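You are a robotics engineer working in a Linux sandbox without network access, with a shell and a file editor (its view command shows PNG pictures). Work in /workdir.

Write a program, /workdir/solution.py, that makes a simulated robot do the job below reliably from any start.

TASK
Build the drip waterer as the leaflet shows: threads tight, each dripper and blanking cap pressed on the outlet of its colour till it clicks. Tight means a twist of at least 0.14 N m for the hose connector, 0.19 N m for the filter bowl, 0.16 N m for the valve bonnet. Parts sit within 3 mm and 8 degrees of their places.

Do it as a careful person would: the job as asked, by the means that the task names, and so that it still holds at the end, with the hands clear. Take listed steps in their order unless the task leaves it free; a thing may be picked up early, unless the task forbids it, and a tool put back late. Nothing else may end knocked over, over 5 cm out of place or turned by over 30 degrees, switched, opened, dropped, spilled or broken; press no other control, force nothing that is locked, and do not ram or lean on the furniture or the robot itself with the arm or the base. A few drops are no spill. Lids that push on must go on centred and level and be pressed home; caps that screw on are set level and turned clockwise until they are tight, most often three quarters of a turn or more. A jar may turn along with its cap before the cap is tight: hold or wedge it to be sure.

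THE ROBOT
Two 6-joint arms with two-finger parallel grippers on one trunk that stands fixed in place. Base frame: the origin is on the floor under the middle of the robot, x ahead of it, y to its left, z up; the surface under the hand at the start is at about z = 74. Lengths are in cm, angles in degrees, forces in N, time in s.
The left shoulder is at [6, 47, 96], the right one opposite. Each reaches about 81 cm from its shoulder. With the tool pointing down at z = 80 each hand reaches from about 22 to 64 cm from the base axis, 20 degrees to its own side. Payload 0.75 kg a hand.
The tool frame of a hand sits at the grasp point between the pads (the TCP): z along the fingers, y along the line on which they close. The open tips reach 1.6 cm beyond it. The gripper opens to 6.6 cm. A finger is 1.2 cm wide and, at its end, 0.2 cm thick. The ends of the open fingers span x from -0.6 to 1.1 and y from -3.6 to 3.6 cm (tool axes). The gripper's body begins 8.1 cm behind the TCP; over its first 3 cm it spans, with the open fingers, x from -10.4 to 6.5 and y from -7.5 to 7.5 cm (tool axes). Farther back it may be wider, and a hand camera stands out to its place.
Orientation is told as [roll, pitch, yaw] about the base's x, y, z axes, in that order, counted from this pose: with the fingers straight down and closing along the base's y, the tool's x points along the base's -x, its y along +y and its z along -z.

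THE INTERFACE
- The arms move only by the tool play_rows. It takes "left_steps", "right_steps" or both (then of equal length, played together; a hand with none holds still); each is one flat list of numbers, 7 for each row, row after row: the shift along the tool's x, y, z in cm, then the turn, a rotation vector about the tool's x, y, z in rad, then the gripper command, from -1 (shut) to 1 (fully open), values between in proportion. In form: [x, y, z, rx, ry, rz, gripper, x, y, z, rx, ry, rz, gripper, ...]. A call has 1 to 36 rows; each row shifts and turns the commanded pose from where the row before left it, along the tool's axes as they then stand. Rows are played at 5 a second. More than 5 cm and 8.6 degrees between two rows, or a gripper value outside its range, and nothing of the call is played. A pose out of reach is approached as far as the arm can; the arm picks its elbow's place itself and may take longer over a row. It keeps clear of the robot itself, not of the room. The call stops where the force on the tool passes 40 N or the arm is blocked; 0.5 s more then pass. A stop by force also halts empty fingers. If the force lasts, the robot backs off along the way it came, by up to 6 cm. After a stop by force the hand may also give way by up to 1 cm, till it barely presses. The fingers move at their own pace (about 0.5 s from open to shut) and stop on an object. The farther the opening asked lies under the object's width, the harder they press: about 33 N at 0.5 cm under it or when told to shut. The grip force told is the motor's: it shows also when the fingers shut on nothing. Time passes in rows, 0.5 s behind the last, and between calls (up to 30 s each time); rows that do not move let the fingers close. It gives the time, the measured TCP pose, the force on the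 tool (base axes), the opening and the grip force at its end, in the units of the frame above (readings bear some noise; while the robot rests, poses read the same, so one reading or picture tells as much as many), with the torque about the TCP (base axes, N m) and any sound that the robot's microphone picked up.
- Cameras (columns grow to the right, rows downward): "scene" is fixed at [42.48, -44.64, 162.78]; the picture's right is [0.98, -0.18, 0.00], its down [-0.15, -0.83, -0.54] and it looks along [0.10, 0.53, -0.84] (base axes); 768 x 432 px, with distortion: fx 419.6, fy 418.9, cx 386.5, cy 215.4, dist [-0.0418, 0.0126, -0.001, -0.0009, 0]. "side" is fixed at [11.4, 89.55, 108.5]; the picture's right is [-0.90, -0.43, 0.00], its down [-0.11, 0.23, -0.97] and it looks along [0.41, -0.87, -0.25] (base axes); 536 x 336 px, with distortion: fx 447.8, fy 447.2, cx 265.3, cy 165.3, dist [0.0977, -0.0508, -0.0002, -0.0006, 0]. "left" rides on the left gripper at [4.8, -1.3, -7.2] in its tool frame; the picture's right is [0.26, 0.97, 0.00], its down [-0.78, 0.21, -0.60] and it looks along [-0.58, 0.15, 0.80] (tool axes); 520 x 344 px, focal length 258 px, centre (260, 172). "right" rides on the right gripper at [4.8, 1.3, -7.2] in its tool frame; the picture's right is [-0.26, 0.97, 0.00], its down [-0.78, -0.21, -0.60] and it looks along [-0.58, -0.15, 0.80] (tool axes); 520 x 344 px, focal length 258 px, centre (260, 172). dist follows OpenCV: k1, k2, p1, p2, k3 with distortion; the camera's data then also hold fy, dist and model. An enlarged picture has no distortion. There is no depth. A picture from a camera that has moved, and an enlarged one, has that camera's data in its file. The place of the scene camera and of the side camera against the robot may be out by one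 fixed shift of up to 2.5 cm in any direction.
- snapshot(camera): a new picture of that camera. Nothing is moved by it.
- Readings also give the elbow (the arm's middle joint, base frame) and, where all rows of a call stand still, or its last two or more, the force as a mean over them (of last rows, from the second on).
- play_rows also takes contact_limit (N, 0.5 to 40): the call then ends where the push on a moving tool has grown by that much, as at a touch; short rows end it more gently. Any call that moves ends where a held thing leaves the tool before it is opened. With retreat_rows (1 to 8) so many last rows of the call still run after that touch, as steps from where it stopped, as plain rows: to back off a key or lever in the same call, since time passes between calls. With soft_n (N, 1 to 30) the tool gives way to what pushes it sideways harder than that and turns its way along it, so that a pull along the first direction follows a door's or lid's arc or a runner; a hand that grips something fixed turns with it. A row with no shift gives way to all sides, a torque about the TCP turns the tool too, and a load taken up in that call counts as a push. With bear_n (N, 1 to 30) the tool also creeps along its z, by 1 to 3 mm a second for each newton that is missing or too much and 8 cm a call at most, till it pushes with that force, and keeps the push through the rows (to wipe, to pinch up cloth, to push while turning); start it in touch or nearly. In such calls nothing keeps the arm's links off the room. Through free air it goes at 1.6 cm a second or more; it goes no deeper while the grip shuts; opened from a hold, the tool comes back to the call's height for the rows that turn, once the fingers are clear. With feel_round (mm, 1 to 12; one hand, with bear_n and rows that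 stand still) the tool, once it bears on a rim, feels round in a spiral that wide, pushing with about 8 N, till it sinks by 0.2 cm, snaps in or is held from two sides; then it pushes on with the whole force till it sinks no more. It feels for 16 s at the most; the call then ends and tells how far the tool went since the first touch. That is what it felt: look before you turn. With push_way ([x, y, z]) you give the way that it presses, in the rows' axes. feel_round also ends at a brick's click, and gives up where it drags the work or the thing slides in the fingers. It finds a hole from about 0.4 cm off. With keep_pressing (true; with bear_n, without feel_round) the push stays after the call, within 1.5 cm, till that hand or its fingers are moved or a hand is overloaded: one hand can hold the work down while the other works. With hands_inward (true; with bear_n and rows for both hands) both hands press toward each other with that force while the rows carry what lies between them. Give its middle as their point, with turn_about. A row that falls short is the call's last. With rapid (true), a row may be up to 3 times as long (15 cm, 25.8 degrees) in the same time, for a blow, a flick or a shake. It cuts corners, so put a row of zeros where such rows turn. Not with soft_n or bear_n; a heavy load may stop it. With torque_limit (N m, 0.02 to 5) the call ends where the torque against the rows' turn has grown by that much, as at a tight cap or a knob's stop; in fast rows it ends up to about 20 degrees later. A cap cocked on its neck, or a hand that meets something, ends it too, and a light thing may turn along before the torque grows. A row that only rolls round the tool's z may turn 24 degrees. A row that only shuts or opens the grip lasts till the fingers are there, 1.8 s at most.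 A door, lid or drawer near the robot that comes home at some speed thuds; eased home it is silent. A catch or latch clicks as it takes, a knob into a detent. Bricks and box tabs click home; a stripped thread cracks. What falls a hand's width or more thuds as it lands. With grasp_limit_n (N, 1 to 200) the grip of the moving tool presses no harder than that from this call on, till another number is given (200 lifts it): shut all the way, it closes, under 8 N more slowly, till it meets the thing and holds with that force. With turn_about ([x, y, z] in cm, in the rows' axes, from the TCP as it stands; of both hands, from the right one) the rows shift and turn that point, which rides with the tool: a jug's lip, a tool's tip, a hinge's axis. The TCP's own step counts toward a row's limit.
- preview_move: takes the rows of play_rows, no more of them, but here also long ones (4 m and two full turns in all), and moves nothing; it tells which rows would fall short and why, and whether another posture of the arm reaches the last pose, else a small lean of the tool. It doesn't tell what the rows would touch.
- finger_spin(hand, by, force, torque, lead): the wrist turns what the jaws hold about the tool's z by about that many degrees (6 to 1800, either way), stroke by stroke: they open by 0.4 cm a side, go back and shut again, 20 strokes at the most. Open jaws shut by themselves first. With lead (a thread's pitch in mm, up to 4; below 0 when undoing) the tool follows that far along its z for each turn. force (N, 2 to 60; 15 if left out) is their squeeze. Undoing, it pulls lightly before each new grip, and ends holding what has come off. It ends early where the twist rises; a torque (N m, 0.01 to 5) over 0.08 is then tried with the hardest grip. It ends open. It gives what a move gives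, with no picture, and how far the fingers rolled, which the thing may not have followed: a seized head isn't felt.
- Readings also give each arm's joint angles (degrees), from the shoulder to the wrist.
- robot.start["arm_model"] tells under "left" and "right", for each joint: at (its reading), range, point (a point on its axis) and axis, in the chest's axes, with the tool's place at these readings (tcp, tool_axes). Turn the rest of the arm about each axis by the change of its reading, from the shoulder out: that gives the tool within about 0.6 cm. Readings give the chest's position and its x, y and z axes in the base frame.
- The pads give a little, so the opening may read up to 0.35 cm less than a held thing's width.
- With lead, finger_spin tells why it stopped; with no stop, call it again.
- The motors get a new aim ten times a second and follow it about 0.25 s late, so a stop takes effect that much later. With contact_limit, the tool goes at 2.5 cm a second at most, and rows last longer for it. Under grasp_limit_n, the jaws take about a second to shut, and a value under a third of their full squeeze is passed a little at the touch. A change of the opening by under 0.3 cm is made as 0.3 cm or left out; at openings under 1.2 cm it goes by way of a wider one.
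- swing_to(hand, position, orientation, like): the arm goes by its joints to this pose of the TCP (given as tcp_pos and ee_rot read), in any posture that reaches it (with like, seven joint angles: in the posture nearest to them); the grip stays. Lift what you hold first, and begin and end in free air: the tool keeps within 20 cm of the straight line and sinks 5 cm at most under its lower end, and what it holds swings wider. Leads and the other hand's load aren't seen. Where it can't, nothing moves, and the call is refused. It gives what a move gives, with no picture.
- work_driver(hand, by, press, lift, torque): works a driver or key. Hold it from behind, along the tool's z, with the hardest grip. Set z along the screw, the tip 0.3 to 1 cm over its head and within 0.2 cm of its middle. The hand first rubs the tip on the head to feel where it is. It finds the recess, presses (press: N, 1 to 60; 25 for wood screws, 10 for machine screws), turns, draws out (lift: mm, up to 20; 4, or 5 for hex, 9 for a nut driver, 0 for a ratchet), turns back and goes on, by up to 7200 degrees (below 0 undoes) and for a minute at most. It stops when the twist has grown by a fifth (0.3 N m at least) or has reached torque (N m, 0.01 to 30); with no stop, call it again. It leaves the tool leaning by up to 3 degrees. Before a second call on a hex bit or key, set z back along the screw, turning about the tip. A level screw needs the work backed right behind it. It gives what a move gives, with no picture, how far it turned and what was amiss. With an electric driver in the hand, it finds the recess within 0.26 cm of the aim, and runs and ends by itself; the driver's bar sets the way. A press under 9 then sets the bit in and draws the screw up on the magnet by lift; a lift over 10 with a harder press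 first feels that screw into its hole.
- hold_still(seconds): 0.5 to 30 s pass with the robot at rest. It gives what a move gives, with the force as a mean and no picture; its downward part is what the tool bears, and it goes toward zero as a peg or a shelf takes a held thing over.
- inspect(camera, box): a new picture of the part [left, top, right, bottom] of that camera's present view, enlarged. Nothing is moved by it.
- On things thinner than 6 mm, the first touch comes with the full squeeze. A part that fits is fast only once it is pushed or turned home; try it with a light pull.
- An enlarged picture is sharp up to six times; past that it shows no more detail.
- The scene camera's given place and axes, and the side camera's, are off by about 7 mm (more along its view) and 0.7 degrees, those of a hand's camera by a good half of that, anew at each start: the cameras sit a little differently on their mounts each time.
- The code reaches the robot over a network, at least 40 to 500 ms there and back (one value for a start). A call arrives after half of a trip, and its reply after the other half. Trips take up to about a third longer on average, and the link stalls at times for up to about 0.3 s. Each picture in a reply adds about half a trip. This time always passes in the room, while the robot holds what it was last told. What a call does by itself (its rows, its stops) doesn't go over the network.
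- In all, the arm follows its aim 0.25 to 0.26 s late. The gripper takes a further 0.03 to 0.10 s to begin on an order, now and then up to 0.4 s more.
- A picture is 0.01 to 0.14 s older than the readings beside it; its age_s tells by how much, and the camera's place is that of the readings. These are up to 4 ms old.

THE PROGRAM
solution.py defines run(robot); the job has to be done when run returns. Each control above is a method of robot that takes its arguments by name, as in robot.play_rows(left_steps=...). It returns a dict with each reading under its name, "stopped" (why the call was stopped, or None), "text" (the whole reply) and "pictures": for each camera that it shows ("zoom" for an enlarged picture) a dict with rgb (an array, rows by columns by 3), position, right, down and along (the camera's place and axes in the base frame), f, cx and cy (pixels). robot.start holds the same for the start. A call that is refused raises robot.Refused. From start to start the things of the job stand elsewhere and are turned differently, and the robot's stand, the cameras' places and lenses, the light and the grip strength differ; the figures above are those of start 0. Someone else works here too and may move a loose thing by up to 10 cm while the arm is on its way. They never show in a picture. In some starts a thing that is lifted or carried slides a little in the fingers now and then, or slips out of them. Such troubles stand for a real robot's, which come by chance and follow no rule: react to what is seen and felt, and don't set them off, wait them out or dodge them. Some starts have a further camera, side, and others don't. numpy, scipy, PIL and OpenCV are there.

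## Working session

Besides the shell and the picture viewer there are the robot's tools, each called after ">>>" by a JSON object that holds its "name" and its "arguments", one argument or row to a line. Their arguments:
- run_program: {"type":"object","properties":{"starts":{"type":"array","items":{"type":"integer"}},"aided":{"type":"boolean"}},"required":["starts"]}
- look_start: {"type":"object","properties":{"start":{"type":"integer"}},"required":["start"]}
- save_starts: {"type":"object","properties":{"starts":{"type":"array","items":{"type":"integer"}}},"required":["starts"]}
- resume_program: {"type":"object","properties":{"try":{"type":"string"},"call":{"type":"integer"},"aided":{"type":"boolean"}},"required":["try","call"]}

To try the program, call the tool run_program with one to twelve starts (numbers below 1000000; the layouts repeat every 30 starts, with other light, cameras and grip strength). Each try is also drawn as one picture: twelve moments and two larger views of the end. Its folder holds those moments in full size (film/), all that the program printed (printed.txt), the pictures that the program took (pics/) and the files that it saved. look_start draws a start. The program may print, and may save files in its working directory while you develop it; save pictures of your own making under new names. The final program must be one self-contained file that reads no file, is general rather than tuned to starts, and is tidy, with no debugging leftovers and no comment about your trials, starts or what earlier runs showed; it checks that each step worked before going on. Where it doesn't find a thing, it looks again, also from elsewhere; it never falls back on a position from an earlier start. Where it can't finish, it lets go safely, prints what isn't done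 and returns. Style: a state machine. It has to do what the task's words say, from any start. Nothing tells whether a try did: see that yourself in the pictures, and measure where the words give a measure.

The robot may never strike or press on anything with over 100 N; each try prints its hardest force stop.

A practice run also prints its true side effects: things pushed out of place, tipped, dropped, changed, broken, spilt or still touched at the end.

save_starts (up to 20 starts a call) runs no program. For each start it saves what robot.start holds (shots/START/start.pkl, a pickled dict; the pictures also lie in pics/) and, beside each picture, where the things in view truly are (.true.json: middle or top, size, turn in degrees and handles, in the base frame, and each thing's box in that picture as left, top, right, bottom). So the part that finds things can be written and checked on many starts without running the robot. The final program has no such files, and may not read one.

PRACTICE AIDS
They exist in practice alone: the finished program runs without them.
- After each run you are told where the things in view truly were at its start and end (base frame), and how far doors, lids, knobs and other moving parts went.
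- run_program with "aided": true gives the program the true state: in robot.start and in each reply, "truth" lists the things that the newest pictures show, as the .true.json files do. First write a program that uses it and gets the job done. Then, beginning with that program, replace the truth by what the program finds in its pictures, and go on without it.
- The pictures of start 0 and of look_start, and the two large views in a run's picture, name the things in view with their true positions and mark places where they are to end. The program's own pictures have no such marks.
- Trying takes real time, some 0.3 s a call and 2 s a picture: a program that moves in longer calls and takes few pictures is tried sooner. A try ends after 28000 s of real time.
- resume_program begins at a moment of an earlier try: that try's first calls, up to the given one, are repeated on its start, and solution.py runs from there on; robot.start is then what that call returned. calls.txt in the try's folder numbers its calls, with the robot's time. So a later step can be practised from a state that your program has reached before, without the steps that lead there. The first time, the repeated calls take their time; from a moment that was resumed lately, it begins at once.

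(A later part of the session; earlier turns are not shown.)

```bash
cd /workdir; cat src/e_arm.py
```

```text
# ---------------------------------------------------------------- the arms

UPPER_ARM, FOREARM, HAND = np.array([5.955, 0.0, 30.0]), 30.0, 19.98
JOINT_LOW = np.array([-165, -95, 30, -100, 12, -168]) * DEG
JOINT_HIGH = np.array([165, 69.3, 165, 100, 120, 168]) * DEG
AIM_LOW = np.array([-174.5, -103.5, 14, -180, -104.5, -174.5]) * DEG
AIM_HIGH = np.array([174.5, 69.9, 177.5, 180, 125.5, 174.5]) * DEG
FULL_OPENING, FULL_SQUEEZE = 6.6, 200
TRAVEL_Z, COMB_PITCH = TABLE + 19, 0.11
STIFFNESS = np.array([250, 500, 330, 120, 160, 60]) / DEG
BACK_OFF = np.array([0.6, -2.8, -1.5, 0.8, 1.8, 1.0]) * DEG
# Corners of a finger in the tool's frame; y counts outward from its pad.
FINGER = np.array([(0.5, 0, 1.6), (-0.4, 0, 1.6), (0.5, 0.25, 1.6), (1.5, 0.35, -2.5), (1.6, 2.6, -2.5),
                   (-1, 0.2, -4), (-1, 4, -4), (1.5, 0.5, -5.5), (1.5, 4, -5.5), (-3, 0.4, -7.5), (-3, 4, -7.5)])


def chain(shoulder, q):
    """The tool's pose, and a point and the axis of each joint."""
    r1 = rot_z(q[0])
    r2 = r1 @ rot_y(q[1])
    r3 = r2 @ rot_y(q[2])
    r4 = r3 @ rot_z(q[3])
    r5 = r4 @ rot_y(q[4])
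    elbow = shoulder + r2 @ UPPER_ARM
    wrist = elbow + FOREARM * r3[:, 2]
    return (frame(r5 @ rot_z(q[5]), wrist + HAND * r5[:, 2]),
            np.array([shoulder, shoulder, elbow, wrist, wrist, wrist]),
            np.array([r1[:, 2], r1[:, 1], r1[:, 1], r3[:, 2], r4[:, 1], r5[:, 2]]))


def forward(shoulder, q):
    return chain(shoulder, q)[0]


def rows_between(shoulder, path):
    """The tool's shift and turn from each set of joint angles to the next."""
    poses = [forward(shoulder, q) for q in path]
    return np.array([pose_step(inverse(a) @ b) for a, b in zip(poses, poses[1:])])


def backward(shoulder, pose):
    """The elbow-up joint angles for a tool pose; the arm is stretched where it falls short."""
    wrist = pose[:3, 3] - HAND * pose[:3, 2] - shoulder
    upper, crook = norm(UPPER_ARM), np.arctan2(UPPER_ARM[0], UPPER_ARM[2])
    bend = np.arccos(np.clip((wrist @ wrist - upper ** 2 - FOREARM ** 2) / (2 * upper * FOREARM), -1, 1))
    lean = np.arctan2(norm(wrist[:2]), wrist[2]) - np.arctan2(FOREARM * np.sin(bend), upper + FOREARM * np.cos(bend))
    m = (rot_z(heading(wrist)) @ rot_y(lean + bend)).T @ pose[:3, :3]
    return np.array([heading(wrist), lean - crook, bend + crook, np.arctan2(m[1, 2], m[0, 2]),
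                     np.arccos(np.clip(m[2, 2], -1, 1)), np.arctan2(m[2, 1], -m[2, 0])])


def tool_pose(position, yaw, tilt=0.0, spin=0.0):
    """Fingers down, leaning by tilt so that they point toward yaw, then spun about their axis."""
    return frame(rot_z(yaw) @ rot_y(-tilt) @ rot_z(spin) @ TOOL_DOWN, position)


def usual_lag(q, way):
    """How far friction and weight keep the joints behind their aims after a move that way."""
    load = 5.4 * np.sin(q[1] + 0.2) + 4.1 * np.sin(q[1] + q[2])
    rising = np.array([0.17, 1.3 - 0.18 * load, 0.5, 0.1, 0.25, 0.25])
    falling = np.array([-0.17, -0.2 - 0.26 * load, -0.5, -0.1, -0.35, -0.25])
    return np.where(way > 0, rising, falling) * DEG


def deflection(shoulder, q, force):
    """How far the joints' aims have to lead for the tool to exert the force."""
    pose, points, axes = chain(shoulder, q)
    return np.cross(axes, pose[:3, 3] - points) @ force / STIFFNESS


class Dropped(Exception):
    """The held thing has left the fingers."""


class Obstructed(Exception):
    """A move was stopped by force, or fell short."""


class Arm:
    """One arm.  Its poses are true ones: the readings corrected by the joint offsets found for it."""

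    def __init__(self, robot, side):
        start = robot.start
        self.robot, self.side = robot, side
        self.sign = 1 if side == "left" else -1
        self.shoulder = np.array(start["chest position"]) + start["arm_model"][side]["point"][1]
        self.base, self.offsets, self.mount = self.shoulder, np.zeros(6), np.eye(4)
        self.opening, self.squeeze, self.snapped = FULL_OPENING, FULL_SQUEEZE, False
        self.update(start)
        self.camera_place = inverse(self.reading) @ Picture(start["pictures"][side]).pose
        self.resume(0.75 * DEG)

    def update(self, reply):
        angles = Rotation.from_euler("xyz", reply[self.side + "_ee_rot"], degrees=True)
        self.reading = frame(angles.as_matrix() @ TOOL_DOWN, reply[self.side + "_tcp_pos"])
        self.joints = backward(self.shoulder, self.reading)
        self.width = reply[self.side + "_grip_width"]
        self.force = np.array(reply[self.side + "_force"])
        self.twist = reply[self.side + "_ft_torque"][2]
        self.reply = reply

    @property
    def pose(self):
        return forward(self.base, self.joints + self.offsets)

    @property
    def camera(self):
        """The hand camera's pose in the tool's frame."""
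        return self.camera_place @ self.mount

    def joints_for(self, pose):
        return backward(self.base, pose) - self.offsets

    def reaches(self, pose):
        q = self.joints_for(pose)
        return bool(np.all((q > JOINT_LOW) & (q < JOINT_HIGH)))

    def bearing(self, position):
        return heading(np.asarray(position)[:2] - self.shoulder[:2])

    def raised(self, pose, level):
        """The pose lifted to the level, and drawn in as far as the arm needs to reach it there."""
        pose = shifted(pose, max(level - pose[2, 3], 0) * UP)
        inward = unit((self.shoulder - pose[:3, 3]) * (1, 1, 0))
        for _ in range(80):
            if self.joints_for(pose)[2] > JOINT_LOW[2]:
                break
            pose = shifted(pose, 0.25 * inward)
        return pose

    def column(self, pose):
        """Joint angles from the pose up to the height of travel."""
        levels = np.linspace(pose[2, 3], max(TRAVEL_Z, pose[2, 3]), int(max(TRAVEL_Z - pose[2, 3], 0) / 1.7) + 2)
        return [self.joints_for(self.raised(pose, level)) for level in levels]

    def play(self, aims, **options):
        """Plays one row for each set of joint aims; tells whether it got through without meeting a given limit."""
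        grip, aims = 2 * self.opening / FULL_OPENING - 1, np.clip(aims, AIM_LOW, AIM_HIGH)
        for first in range(0, len(aims), 36):
            path = [self.aim] + list(aims[first:first + 36])
            rows = np.ravel([[*step, grip] for step in rows_between(self.shoulder, path)]).tolist()
            self.update(self.robot.play_rows(**{self.side + "_steps": rows}, grasp_limit_n=self.squeeze, **options))
            self.listen(self.reply)
            stop = self.reply["stopped"] or ("out of reach" if "out of reach" in self.reply["text"] else None)
            if stop:
                self.resume()
                if "torque grew" in stop:
                    return False
                raise (Dropped if "left the tool" in stop else Obstructed)(stop)
            self.aim, self.lag = path[-1], path[-1] - self.joints
        return True

    def listen(self, reply):
        self.snapped |= "snap" in reply["text"] or "click" in reply["text"]

    def resume(self, sag=0.0):
        """Takes up the aim again after the robot has ended or steered a move by itself."""
        self.aim = self.joints - (0, sag, 0, 0, 0, 0)
        self.lag, self.way = self.aim - self.joints, np.zeros(6)

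    def follow(self, path):
        """Moves through the joint angles of the path, with the aims leading by the joints' friction."""
        lag, last, way, aims = self.aim - self.joints, self.joints, self.way.copy(), []
        ahead = list(path[1:]) + [path[-1]]
        for q, following in zip(path, ahead):
            change = following - last
            turned = (np.abs(change) > 0.25 * DEG) & (np.sign(change) != way)
            way = np.where(turned, np.sign(change), way)
            lag = np.where(turned, usual_lag(q, way), lag + usual_lag(q, way) - usual_lag(last, way))
            aims.append(q + lag)
            last = q
        self.way = way
        self.play(self.divided(aims))

    def divided(self, aims):
        """The aims, with more put between those that lie too far apart for one row."""
        rows, last = [], self.aim
        for aim in np.clip(aims, AIM_LOW, AIM_HIGH):
            for count in itertools.count(1):
                between = [last + (aim - last) * k / count for k in range(count + 1)]
                steps = rows_between(self.shoulder, between)
                if np.all(np.linalg.norm(steps.reshape(-1, 2, 3), axis=2) < (4.6, 8.2 * DEG)):
                    break
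            rows += between[1:]
            last = aim
        return rows

    def swing(self, goal):
        """Moves joint by joint to the pose, easing in and out, and no lower than both ends."""
        change, floor = self.joints_for(goal) - self.joints, min(goal[2, 3], self.pose[2, 3])
        rows = max(norm(goal[:3, 3] - self.pose[:3, 3]) / 3.0, np.abs(change / (1, 1, 1, 1, 1, 1.3)).max() / (5.5 * DEG))
        shares = np.linspace(0, 1, int(rows) + 3)[1:]
        path = [self.joints + share * change for share in 0.5 * shares + 0.25 * (1 - np.cos(np.pi * shares))]
        poses = [forward(self.base, q + self.offsets) for q in path]
        self.way = np.zeros(6)
        self.follow([q if pose[2, 3] > floor - 1 else self.joints_for(self.raised(pose, floor - 1))
                     for q, pose in zip(path, poses)])
        doubt = self.joints + usual_lag(self.joints, change) - self.aim
        self.aim = self.aim + np.where(np.abs(change) > 4 * DEG, doubt - np.clip(doubt, -0.3 * DEG, 0.3 * DEG), 0)

    def rise(self):
        if self.pose[2, 3] < TRAVEL_Z - 2:
            self.follow(self.column(self.pose)[1:])

    def travel(self, goal):
        """Moves to the pose over everything that stands on the table."""
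        self.rise()
        self.swing(self.raised(goal, TRAVEL_Z))
        if goal[2, 3] < TRAVEL_Z:
            self.follow(self.column(goal)[-2::-1])

    def park(self):
        self.travel(tool_pose((25, 37 * self.sign, 108), 0))

    def slide(self, *goals):
        """Moves along straight lines through the poses."""
        start, poses = self.pose, []
        for goal in goals:
            shift, twist = goal[:3, 3] - start[:3, 3], turn_vector(goal[:3, :3] @ start[:3, :3].T)
            count = int(max(norm(shift) / 1.5, norm(twist) / (5 * DEG))) + 1
            poses += [frame(turn(twist * k / count) @ start[:3, :3], start[:3, 3] + shift * k / count)
                      for k in range(1, count + 1)]
            start = goal
        self.follow([self.joints_for(pose) for pose in poses])

    def lift(self, height):
        goal, self.way = self.raised(self.pose, self.pose[2, 3] + height), np.zeros(6)
        self.slide(goal)
        for _ in range(3):
            if self.pose[2, 3] < goal[2, 3] - 0.3:
                self.push((goal - self.pose)[:3, 3], 0.5)

    def unload(self):
        """Stops pushing on whatever the tool touches."""
        self.ease(self.joints + (usual_lag(self.joints, 1) + usual_lag(self.joints, -1)) / 2)

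    def miss(self, goal, point):
        """The shift and turn (base axes) that a point of the tool still lacks."""
        pose = self.pose
        return np.concatenate([apply(goal, point) - apply(pose, point), turn_vector(goal[:3, :3] @ pose[:3, :3].T)])

    def push(self, shift, step=0.3, roll=0.0, roll_step=20 * DEG, **options):
        """Shifts the aim along a straight line, as it stands: friction and contact forces stay as they are."""
        pose, count = self.pose, int(max(norm(shift) / step, abs(roll) / roll_step)) + 1
        lag = self.aim - self.joints
        aims = [self.joints_for(shifted(pose, np.multiply(shift, k / count))) + lag for k in range(1, count + 1)]
        return self.play([aim + (0, 0, 0, 0, 0, roll * (k + 1) / count) for k, aim in enumerate(aims)], **options)

    def sink_to(self, level):
        """Lowers the tool till it stands at the level."""
        self.push((level - self.pose[2, 3] + 0.1) * UP, 0.45)
        for _ in range(3):
            if self.pose[2, 3] > level + 0.08:
                self.push(max(level - self.pose[2, 3], -0.25) * UP)

    def feel_down(self, level):
        """Lowers the tool in small steps to the level, or till it rests lightly on something."""
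        aimed = self.pose[2, 3]
        while level + 0.05 < self.pose[2, 3] < aimed + 0.3:
            aimed -= 0.17
            self.push(-0.17 * UP)

    def press_home(self, point):
        """Presses down ever harder till there is a click, and keeps the point from straying."""
        start = apply(self.pose, point)
        for _ in range(16):
            if not self.snapped:
                astray = (apply(self.pose, point) - start) * (1, 1, 0)
                self.bear(-unit(astray) * min(30 * norm(astray), 4) - (4.5 if self.force[2] < 29 else 0) * UP)
        if not self.snapped:
            self.bear(-14 * UP)

    def bear(self, force):
        """Adds to the force that the tool exerts on what it touches."""
        self.ease(self.aim + deflection(self.shoulder, self.joints, np.asarray(force, float)))

    def ease(self, aim):
        self.play(self.divided([self.aim + (aim - self.aim) * share for share in (0.35, 0.7, 1, 1, 1)]))

    def drag(self, shift):
        """Pulls what the fingers hold across the table."""
        start, way = self.pose[:3, 3], unit(shift)
        self.unload()
        self.bear(12 * way + 14 * UP)
        for _ in range(int(norm(shift)) + 6):
            gone = self.pose[:3, 3] - start
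            if gone @ way > norm(shift) - 0.3:
                break
            astray = gone - (gone @ way) * way
            self.push(min(1.8, norm(shift) - gone @ way) * way - np.clip(0.6 * astray, -0.7, 0.7), 0.5)
        self.unload()

    def settle(self, goal, point=(0, 0, 0), across=0.05, height=0.2, tries=8):
        """Brings a point of the tool to where the goal puts it, coming from above each time.

        The joints stick and slip, so each try backs off and comes in from the same side."""
        limits = np.array([across, across, height, 0.6 * DEG, 0.6 * DEG, 2 * DEG])
        target, self.way = self.joints_for(goal), -np.sign(BACK_OFF)
        lag = usual_lag(target, self.way)
        for attempt in range(tries):
            self.play(self.divided([target + lag + share * BACK_OFF for share in (1, 1, 0.7, 0.45, 0.25, 0.1, 0, 0, 0)]))
            miss = self.miss(goal, point) / limits
            if max(norm(miss[:2]), abs(miss[2]), norm(miss[3:5]) / 1.5) < 1 + 0.15 * attempt:
                break
            lag = lag + np.clip(target - self.joints, -DEG, DEG) * (1.0, 0.7, 0.5)[min(attempt, 2)]

    def comb(self, point, level, width):
        """Rests a point lightly on what is under it, and combs outward till it sinks below the level.

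        The wrist does the sweeping, as it has the least friction."""
        pose, pivots, axes = chain(self.base, self.joints + self.offsets)
        place, used = apply(pose, point), np.eye(6)[[1, 3, 4]]
        rates, out = used @ np.cross(axes, place - pivots), unit((place - self.shoulder) * (1, 1, 0))
        outward, sideways = np.linalg.solve(rates.T, np.transpose([out, np.cross(UP, out)])).T @ used
        start = self.aim + used[0] * (level - 0.25 - place[2]) / rates[0, 2]
        self.ease(start)
        for sweep in range(int(np.ceil(2 * width / COMB_PITCH))):
            if apply(self.pose, point)[2] > level:
                self.play([start + outward * COMB_PITCH * (sweep + t) + sideways * (width + 0.08) * np.sin(2 * np.pi * t)
                           for t in np.arange(1, 11) / 10])

    def set_fingers(self, opening, squeeze=None):
        self.opening = float(np.clip(opening, 0, FULL_OPENING))
        self.squeeze = squeeze or self.squeeze
        self.play([self.aim] * 2)

    def photograph(self, box=None):
        """A picture of the hand's camera, or of a part of its view, with the fingers masked."""
        self.play([self.aim])
        if box is None:
            reply, name = self.robot.snapshot(camera=self.side), self.side
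        else:
            reply, name = self.robot.inspect(camera=self.side, box=box), "zoom"
        picture = Picture(reply["pictures"][name])
        self.listen(reply)
        self.reading = picture.pose @ inverse(self.camera_place)
        self.joints = backward(self.shoulder, self.reading)
        picture.pose = self.pose @ self.camera
        for side in (-1, 1):
            corners = (FINGER + (0, self.width / 2, 0)) * (1, side, 1)
            picture.hide(apply(inverse(self.camera), corners), 0.02)
        return picture
```

```bash
cd /workdir; cat src/g_planning.py
```

```text
# ---------------------------------------------------------------- planning

TIP = 1.6
TILTS = np.array([0, 8, 14, 20, 26, 32, 38, 44, 50]) * DEG
SCREWING_REACH, OUTLET_REACH = 56.0, 66.5
USUAL_MARGIN, LONGEST_PULL = 0.3, 10
FRICTION_CENTRE, FRICTION_RADIUS = np.array([1.5, 0.0, 0.0]), 16.0
# Ways to turn a fallen part: its pitch when taken, the tool's tilt then, and its pitch when set down.
RAISING = np.array([(-90, 48, -6), (90, -36, 6)]) * DEG
SHIFTING = np.array([(pitch, tilt, pitch) for pitch in (-90, 90) for tilt in (0, 14, 26, 38)]) * DEG
LAYING = np.array([(-180, 48, -96), (180, -36, 96)]) * DEG
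ROLLS = np.array([0, 12, -12, 24, -24]) * DEG

# A part, the tool's pose in its frame, that frame, and where and at which pitches it may be set down.
Move = collections.namedtuple("Move", "part grip place spot pitches")


class Loose:
    """A part on the table; of an examined one it is known from close by how it rests."""

    def __init__(self, kind, pose, score):
        self.kind, self.pose, self.score = kind, pose, score
        self.moved = self.examined = False

    @property
    def middle(self):
        return apply(self.pose, self.kind.height / 2 * UP)

    @property
    def upright(self):
        return self.pose[2, 2] > 0.7

    @property
    def lying(self):
        return abs(self.pose[2, 2]) < 0.7


class Room:
    """What stands on the table: the manifold, the (kind, seat) pairs mounted on it and the loose parts.

    Parts of the upset kinds may have fallen over.  The margin is the least gap for the fingers."""

    def __init__(self, manifold=None, mounted=(), loose=(), margin=USUAL_MARGIN):
        self.manifold, self.mounted, self.loose = manifold, list(mounted), list(loose)
        self.doubts, self.upset, self.margin = [], set(), margin

    def only(self, *parts):
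        """The same room with no other loose parts than these."""
        return Room(self.manifold, self.mounted, parts, self.margin)

    def unmounted(self):
        mounted = [kind for kind, _ in self.mounted]
        return [kind for kind in LEFT_KINDS + RIGHT_KINDS if mounted.count(kind) < (2 if kind is CAP else 1)]

    def update(self, view):
        """Takes in what a view of the table shows; tells which parts have come, gone or moved."""
        gone, changed, met = [part for part in self.loose if view.in_plain_view(part)], [], []
        for seen in sorted(view.parts(), key=lambda part: -part.score):
            near = [part for part in self.loose
                    if norm((part.middle - seen.middle)[:2]) < 0.8 * (part.kind.radius + seen.kind.radius) + 0.3]
            same = next((part for part in near if part.kind is seen.kind), None)
            seen.score -= 0.12 * sum(kind is seen.kind and norm(place - seen.middle) < 2 for kind, place in self.doubts)
            if same is None:
                if seen.score > max([SURE_SCORE] + [part.score for part in near if part not in gone]):
                    self.loose.append(seen)
                    changed, gone, met = changed + [seen], gone + near, met + [seen]
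            elif same not in met:
                gone, met = [part for part in gone if part is not same], met + [same]
                if norm(same.middle - seen.middle) > 1.0:
                    same.examined, changed = False, changed + [same]
                if not same.examined:
                    same.pose, same.score = seen.pose, seen.score
        self.loose = [part for part in self.loose if part not in gone]
        return changed + gone

    def forget(self, parts):
        """Drops parts that have to be looked for anew."""
        self.loose = [part for part in self.loose if part not in parts]
        self.upset.update(part.kind for part in parts)

    def doubt(self, part):
        """Forgets a part that isn't where it seemed to be."""
        self.forget([part])
        self.doubts.append((part.kind, part.middle))

    def mounted_cylinders(self, added=()):
        return [(seat[:2], radius, seat[2] + top) for kind, seat in [*self.mounted, *added]
                for radius, _, top, _ in kind.layers()]

    def clearance(self, points, without=None):
        """The least distance of the points from everything; heights count threefold, as they are known best."""
        local = apply(inverse(self.manifold), points)
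        gaps = [(np.linalg.norm(local[:, :2] - centre, axis=1) - radius, local[:, 2] - top)
                for centre, radius, top in BODY_CYLINDERS + self.mounted_cylinders()]
        gaps += [(np.maximum(low - local, local - high)[:, :2].max(1), local[:, 2] - high[2])
                 for low, high in (PLATE, BLOCK, PIPE)]
        for part in self.loose:
            if part is not without:
                for centre in apply(part.pose, np.outer((0.15, 0.5, 0.85), UP) * part.kind.height):
                    gaps.append((np.linalg.norm(points[:, :2] - centre[:2], axis=1) - part.kind.radius - 0.3,
                                 points[:, 2] - 2 * part.middle[2] + TABLE))
        return min(3 * local[:, 2].min() + 0.5, *(np.maximum(beside, 3 * above).min() for beside, above in gaps))


@functools.lru_cache
def gripper_points(opening):
    """Points on the fingers, the camera and the body of the gripper."""
    points = [(x, y, -7.0) for x in (3, 5, 6.5) for y in np.linspace(-3, 3, 5)]
    points += [(x, y, -8.1) for x in np.linspace(-10.4, 6.5, 12) for y in np.linspace(-7.5, 7.5, 11)]
    for rise in (0, 0.3, 0.7, 1.2, 1.8, 2.4, 3, 3.7, 4.5, 5.3, 6.2, 7.2, 8.4):
        half, thickness = min(0.55 + 0.37 * rise, 2.7), min(0.2 + 0.42 * rise, 2.6)
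        points += [(x, side * (opening / 2 + y), TIP - rise) for side in (-1, 1) for y in (0, thickness)
                   for x in np.linspace(-half, half, 3 + int(rise / 2))]
    return np.array(points)


def grip_on(tips, tilt):
    """The tool's pose in the frame of an upright cylinder, with the lowest corner of its tips at that height."""
    inset = 0.4 + 0.5 * np.sin(tilt)
    return tool_pose((0, 0, tips + inset * np.cos(tilt) + 0.5 * np.sin(tilt)), 0, tilt) @ frame(None, (inset - TIP) * UP)


def stance(arm, room, foot, grip, opening, lift=4.0, without=None, yaws=None):
    """The best way to have the tool at a part's foot with this grip: its cost and the part's frame."""
    bearing, best = arm.bearing(foot), (np.inf, None)
    for yaw in bearing + np.arange(-150, 151, 10) * DEG if yaws is None else yaws:
        place = frame(rot_z(yaw), foot)
        pose = place @ grip
        joints = [arm.joints_for(shifted(pose, z * UP)) for z in (0, lift)]
        spare = min(np.min(joints - JOINT_LOW), np.min(JOINT_HIGH - joints))
        cost = abs(wrap(yaw - bearing)) + 3 * max(0.0, 1 - spare / (10 * DEG)) ** 2 + 0.5 * abs(joints[0][3])
        cost += max(0.0, joints[0][1] - JOINT_HIGH[1] + 1.8 * DEG) / DEG
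        if spare < 0 or cost > best[0] or not arm.reaches(arm.raised(pose, TRAVEL_Z)):
            continue
        points = apply(pose, gripper_points(round(opening, 1)))
        gap = room.clearance(points, without)
        toward_leaflet = np.max(points[:, 0] - max(foot[0], 62) - 0.45 * (points[:, 2] - TABLE))
        cost += 6 * max(0.0, 1.3 - gap) ** 2 + max(0.0, toward_leaflet - 1)
        if gap > room.margin and cost < best[0]:
            best = cost, place
    return best


def plan_transfer(arm, room, part, target, lift):
    """The cost, the grip and the frame for taking a part so that it can be set down at the target."""
    best, width = (np.inf, None, None), 2 * part.kind.radius
    for tilt in TILTS:
        grip, cost = grip_on(part.kind.tips, tilt), 6 * tilt
        if cost < best[0]:
            taking, place = stance(arm, room, part.pose[:3, 3], grip, width + 1.4, 5.0, part)
            if cost + taking < best[0]:
                cost += taking + stance(arm, room, target, grip, width + 0.7, lift, part)[0]
                best = min(best, (cost, grip, place), key=lambda plan: plan[0])
    return best


def turning_grip(kind, pitch, tilt):
    """The tool's pose in the frame of a part at this pitch, with tips that clear the table at any other pitch."""
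    inset = min((min(kind.radius, kind.waist) - 0.52) / 0.75, 0.8)
    return frame(rot_y(-pitch), kind.waist * UP) @ tool_pose((0, 0, 0), 0, tilt) @ frame(None, (inset - TIP) * UP)


def landing(arm, room, part, spot, pitch, grip):
    """The part's frame for setting it down at this pitch, or None; a lying part gets its top toward the arm."""
    kind, opening, yaws = part.kind, 2 * part.kind.radius + 0.9, None
    if abs(pitch) > 45 * DEG:
        before, tilt, _ = RAISING[0]
        onward = kind.posture(before) @ turning_grip(kind, before, tilt)
        yaws = [yaw + (pitch > 0) * np.pi for yaw in arm.bearing(spot) + np.arange(-40, 41, 20) * DEG
                if stance(arm, room, spot, onward, opening + 0.5, without=part, yaws=[yaw])[0] < 6]
    place = stance(arm, room, spot, kind.posture(pitch) @ grip, opening, without=part, yaws=yaws)[1]
    return None if place is None else place @ kind.posture(pitch)


def plan_turn(arm, room, part, spots):
    """Plans to stand a fallen part up, or else to lay it so that this can be done next."""
    kind, below = part.kind, np.append(apply(part.pose, part.kind.waist * UP)[:2], TABLE)
    for ways in (RAISING, SHIFTING) if part.lying else (LAYING,):
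        options = []
        for (before, tilt, after), roll in itertools.product(ways, ROLLS if part.lying else (0,)):
            grip, rest = turning_grip(kind, before, tilt), kind.posture(before)
            yaws = [heading(part.pose[:, 2]) + (before < 0) * np.pi] if part.lying else None
            rolled = frame(rot_z(roll)) @ grip
            cost, place = stance(arm, room, below, rest @ rolled, 2 * kind.radius + 1.4, 5.0, part, yaws)
            if place is not None:
                options.append((cost + 8 * abs(roll), grip, rolled, place @ rest, [after, before]))
        for (_, grip, rolled, place, pitches), spot in itertools.product(sorted(options, key=lambda o: o[0])[:3], spots):
            if landing(arm, room, part, spot, pitches[0], grip) is not None:
                return Move(part, rolled, place, spot, pitches)
    return None


def plan_move(arm, room, part, shunned):
    """Plans to take a part to a free spot; None where that can't be done."""
    spots = free_spots(arm, room, part, shunned)
    if not part.upright:
        return plan_turn(arm, room, part, spots)
    for spot in spots:
        _, grip, place = plan_transfer(arm, room, part, spot, 4.0)
        if grip is not None:
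            return Move(part, grip, place, spot, [0.0])
    return None


def plate_distance(manifold, points):
    local = apply(inverse(manifold), points)
    return np.linalg.norm(np.maximum(np.abs(local[..., :2]) - PLATE[1, :2], 0), axis=-1)


def free_spots(arm, room, part, shunned=()):
    """Places on the table within easy reach where a part has room, away from the shunned points; the best first."""
    spots = np.array([(x, y, TABLE) for x in np.arange(35, 68, 2.0) for y in np.arange(-50, 63, 2.0)])
    reach = np.linalg.norm(spots[:, :2] - arm.shoulder[:2], axis=1)
    room_left = np.min([plate_distance(room.manifold, spots) - 1.5]
                       + [np.linalg.norm(spots[:, :2] - point[:2], axis=1) - 1.5 for point in shunned]
                       + [np.linalg.norm(spots[:, :2] - other.middle[:2], axis=1) - other.kind.radius
                          for other in room.loose if other is not part], axis=0) - part.kind.radius
    handy = max(50.0, norm((part.middle - arm.shoulder)[:2]) - 9) if part.upright else 47.0
    costs = 0.1 * np.linalg.norm(spots - part.middle, axis=1) + np.maximum(6 - room_left, 0) + 0.3 * np.abs(reach - handy)
    usable = (reach > 36) & (reach < handy + 5) & (room_left > 2)
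    return spots[usable][np.argsort(costs[usable])][:20]


def reach_lacking(manifold, arms, seats):
    """By how much the arms fall short of working on these seats with the manifold at this place."""
    lacks = [31 - apply(manifold, PLATE[1] * [(1, 1, 0), (1, -1, 0), (-1, 1, 0), (-1, -1, 0)])[:, 0].min()]
    for seat in seats:
        arm, reach = (arms[1], OUTLET_REACH) if seat[0] > 0 else (arms[0], SCREWING_REACH)
        lacks.append(norm((apply(manifold, seat) - arm.shoulder)[:2]) - reach)
    return max(lacks)


def dragged(manifold, handle, way, length):
    """The manifold's poses, cm by cm, as it is pulled by the handle."""
    poses = [manifold]
    for _ in range(length):
        lever = poses[-1][:3, :3] @ (handle - FRICTION_CENTRE)
        swivel = rot_z(np.cross(lever, way)[2] / (FRICTION_RADIUS ** 2 + lever @ lever)) @ poses[-1][:3, :3]
        poses.append(frame(swivel, apply(poses[-1], handle) + way - swivel @ handle))
    return poses


def in_the_way(room, sweep):
    """The loose parts that the manifold would touch, or leave without room for the fingers."""
    return [part for part in room.loose if min(
        min(plate_distance(pose, part.middle) for pose in sweep) - 1.2 * min(1, norm(sweep[-1][:3, 3] - sweep[0][:3, 3]) / 4),
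        plate_distance(sweep[-1], part.middle) - 1.5) < part.kind.radius
        and plate_distance(sweep[0], part.middle) > min(plate_distance(pose, part.middle) for pose in sweep) + 0.2]


def plan_pull(arms, room, seats):
    """How to pull the manifold into reach: arm, tool pose, opening, shift and the poses it goes through."""
    taken = [tuple(seat[:2]) for kind, seat in room.mounted if kind not in (SCREEN, PISTON, SPRING)]
    handles = [((x, 0), radius, (4.3, 5.25)) for x, radius, _ in PORTS.values()]
    handles += [(outlet, POST_RADIUS, (6.05,)) for outlet in OUTLETS]
    options = []
    for (centre, radius, levels), angle in itertools.product(handles, np.arange(0, 360, 10) * DEG):
        if centre not in taken:
            handle, way = np.array([*centre, 0.0]), rot_z(angle)[:, 0]
            sweep = dragged(room.manifold, handle, way, 20)
            lacks = [max(reach_lacking(pose, arms, seats), 0) + 0.05 * k for k, pose in enumerate(sweep)]
            sweep = sweep[:max(int(np.argmin(lacks)), 1) + 1]
            cost = 4 * min(lacks) + 2 * len(in_the_way(room, sweep)) + (8 if radius < 1 else 0)
            options.append((cost, handle, radius, levels, angle, sweep))
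    best = (np.inf, None)
    for cost, handle, radius, levels, angle, sweep in sorted(options, key=lambda option: option[0])[:40]:
        shift, opening = apply(sweep[-1], handle) - apply(sweep[0], handle), min(2 * radius + 1.6, FULL_OPENING)
        yaws = [angle + side * np.pi / 2 + slant * DEG for side in (-1, 1) for slant in (-20, -10, 0, 10, 20)]
        for arm, tips, tilt in itertools.product(arms, levels, TILTS):
            total = cost + 3 * tilt + (tips == 5.25)
            if total < best[0]:
                grip = grip_on(tips, tilt)
                taking, place = stance(arm, room, apply(room.manifold, handle), grip, opening, yaws=yaws)
                if total + 0.5 * taking < best[0] and arm.reaches(shifted(place @ grip, shift)):
                    best = total + 0.5 * taking, (arm, place @ grip, opening, shift, sweep)
    return best[1]


def plan_strokes(arm, room, foot, kind):
    """The longest run of the last joint in which the upright fingers can turn a part on its neck."""
    grip, runs = grip_on(kind.tips, 0), [[]]
    upright = frame(rot_z(arm.bearing(foot)), foot) @ grip
    for roll in np.arange(-160, 161, 4) * DEG:
        pose = upright @ frame(rot_z(roll - arm.joints_for(upright)[5]))
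        if room.clearance(apply(pose, gripper_points(round(2 * kind.radius + 0.6, 1)))) > 0.25:
            runs[-1].append((roll, pose))
        else:
            runs.append([])
    run = max(runs, key=len)
    return (run[0][1], run[0][0], run[-1][0]) if len(run) > 5 and arm.reaches(run[0][1]) else None


def viewpoint(arm, target, distance, tilt=0.0, yaw=0.0, spin=0.0):
    """A pose from which the hand's camera has the target in the free upper part of its picture.

    The tool leans more, or keeps farther off, where it has to; it stays short of the leaflet."""
    for distance, lean in itertools.product(np.arange(distance, max(distance + 1, 42), 6), np.arange(tilt, 45 * DEG, 4 * DEG)):
        axes = tool_pose((0, 0, 0), arm.bearing(target) + yaw * arm.sign, lean, spin * arm.sign)[:3, :3]
        sight = axes @ unit((-0.3, 0.08 * arm.sign, 0.95))
        position = target - axes @ arm.camera[:3, 3] - distance * sight
        position = position - sight * max(0.0, (TABLE + 15 - position[2]) / max(-sight[2], 0.3))
        pose = frame(axes, position)
        if position[0] < 58 and arm.reaches(pose) and arm.reaches(arm.raised(pose, TRAVEL_Z)):
            return pose
    return None
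```

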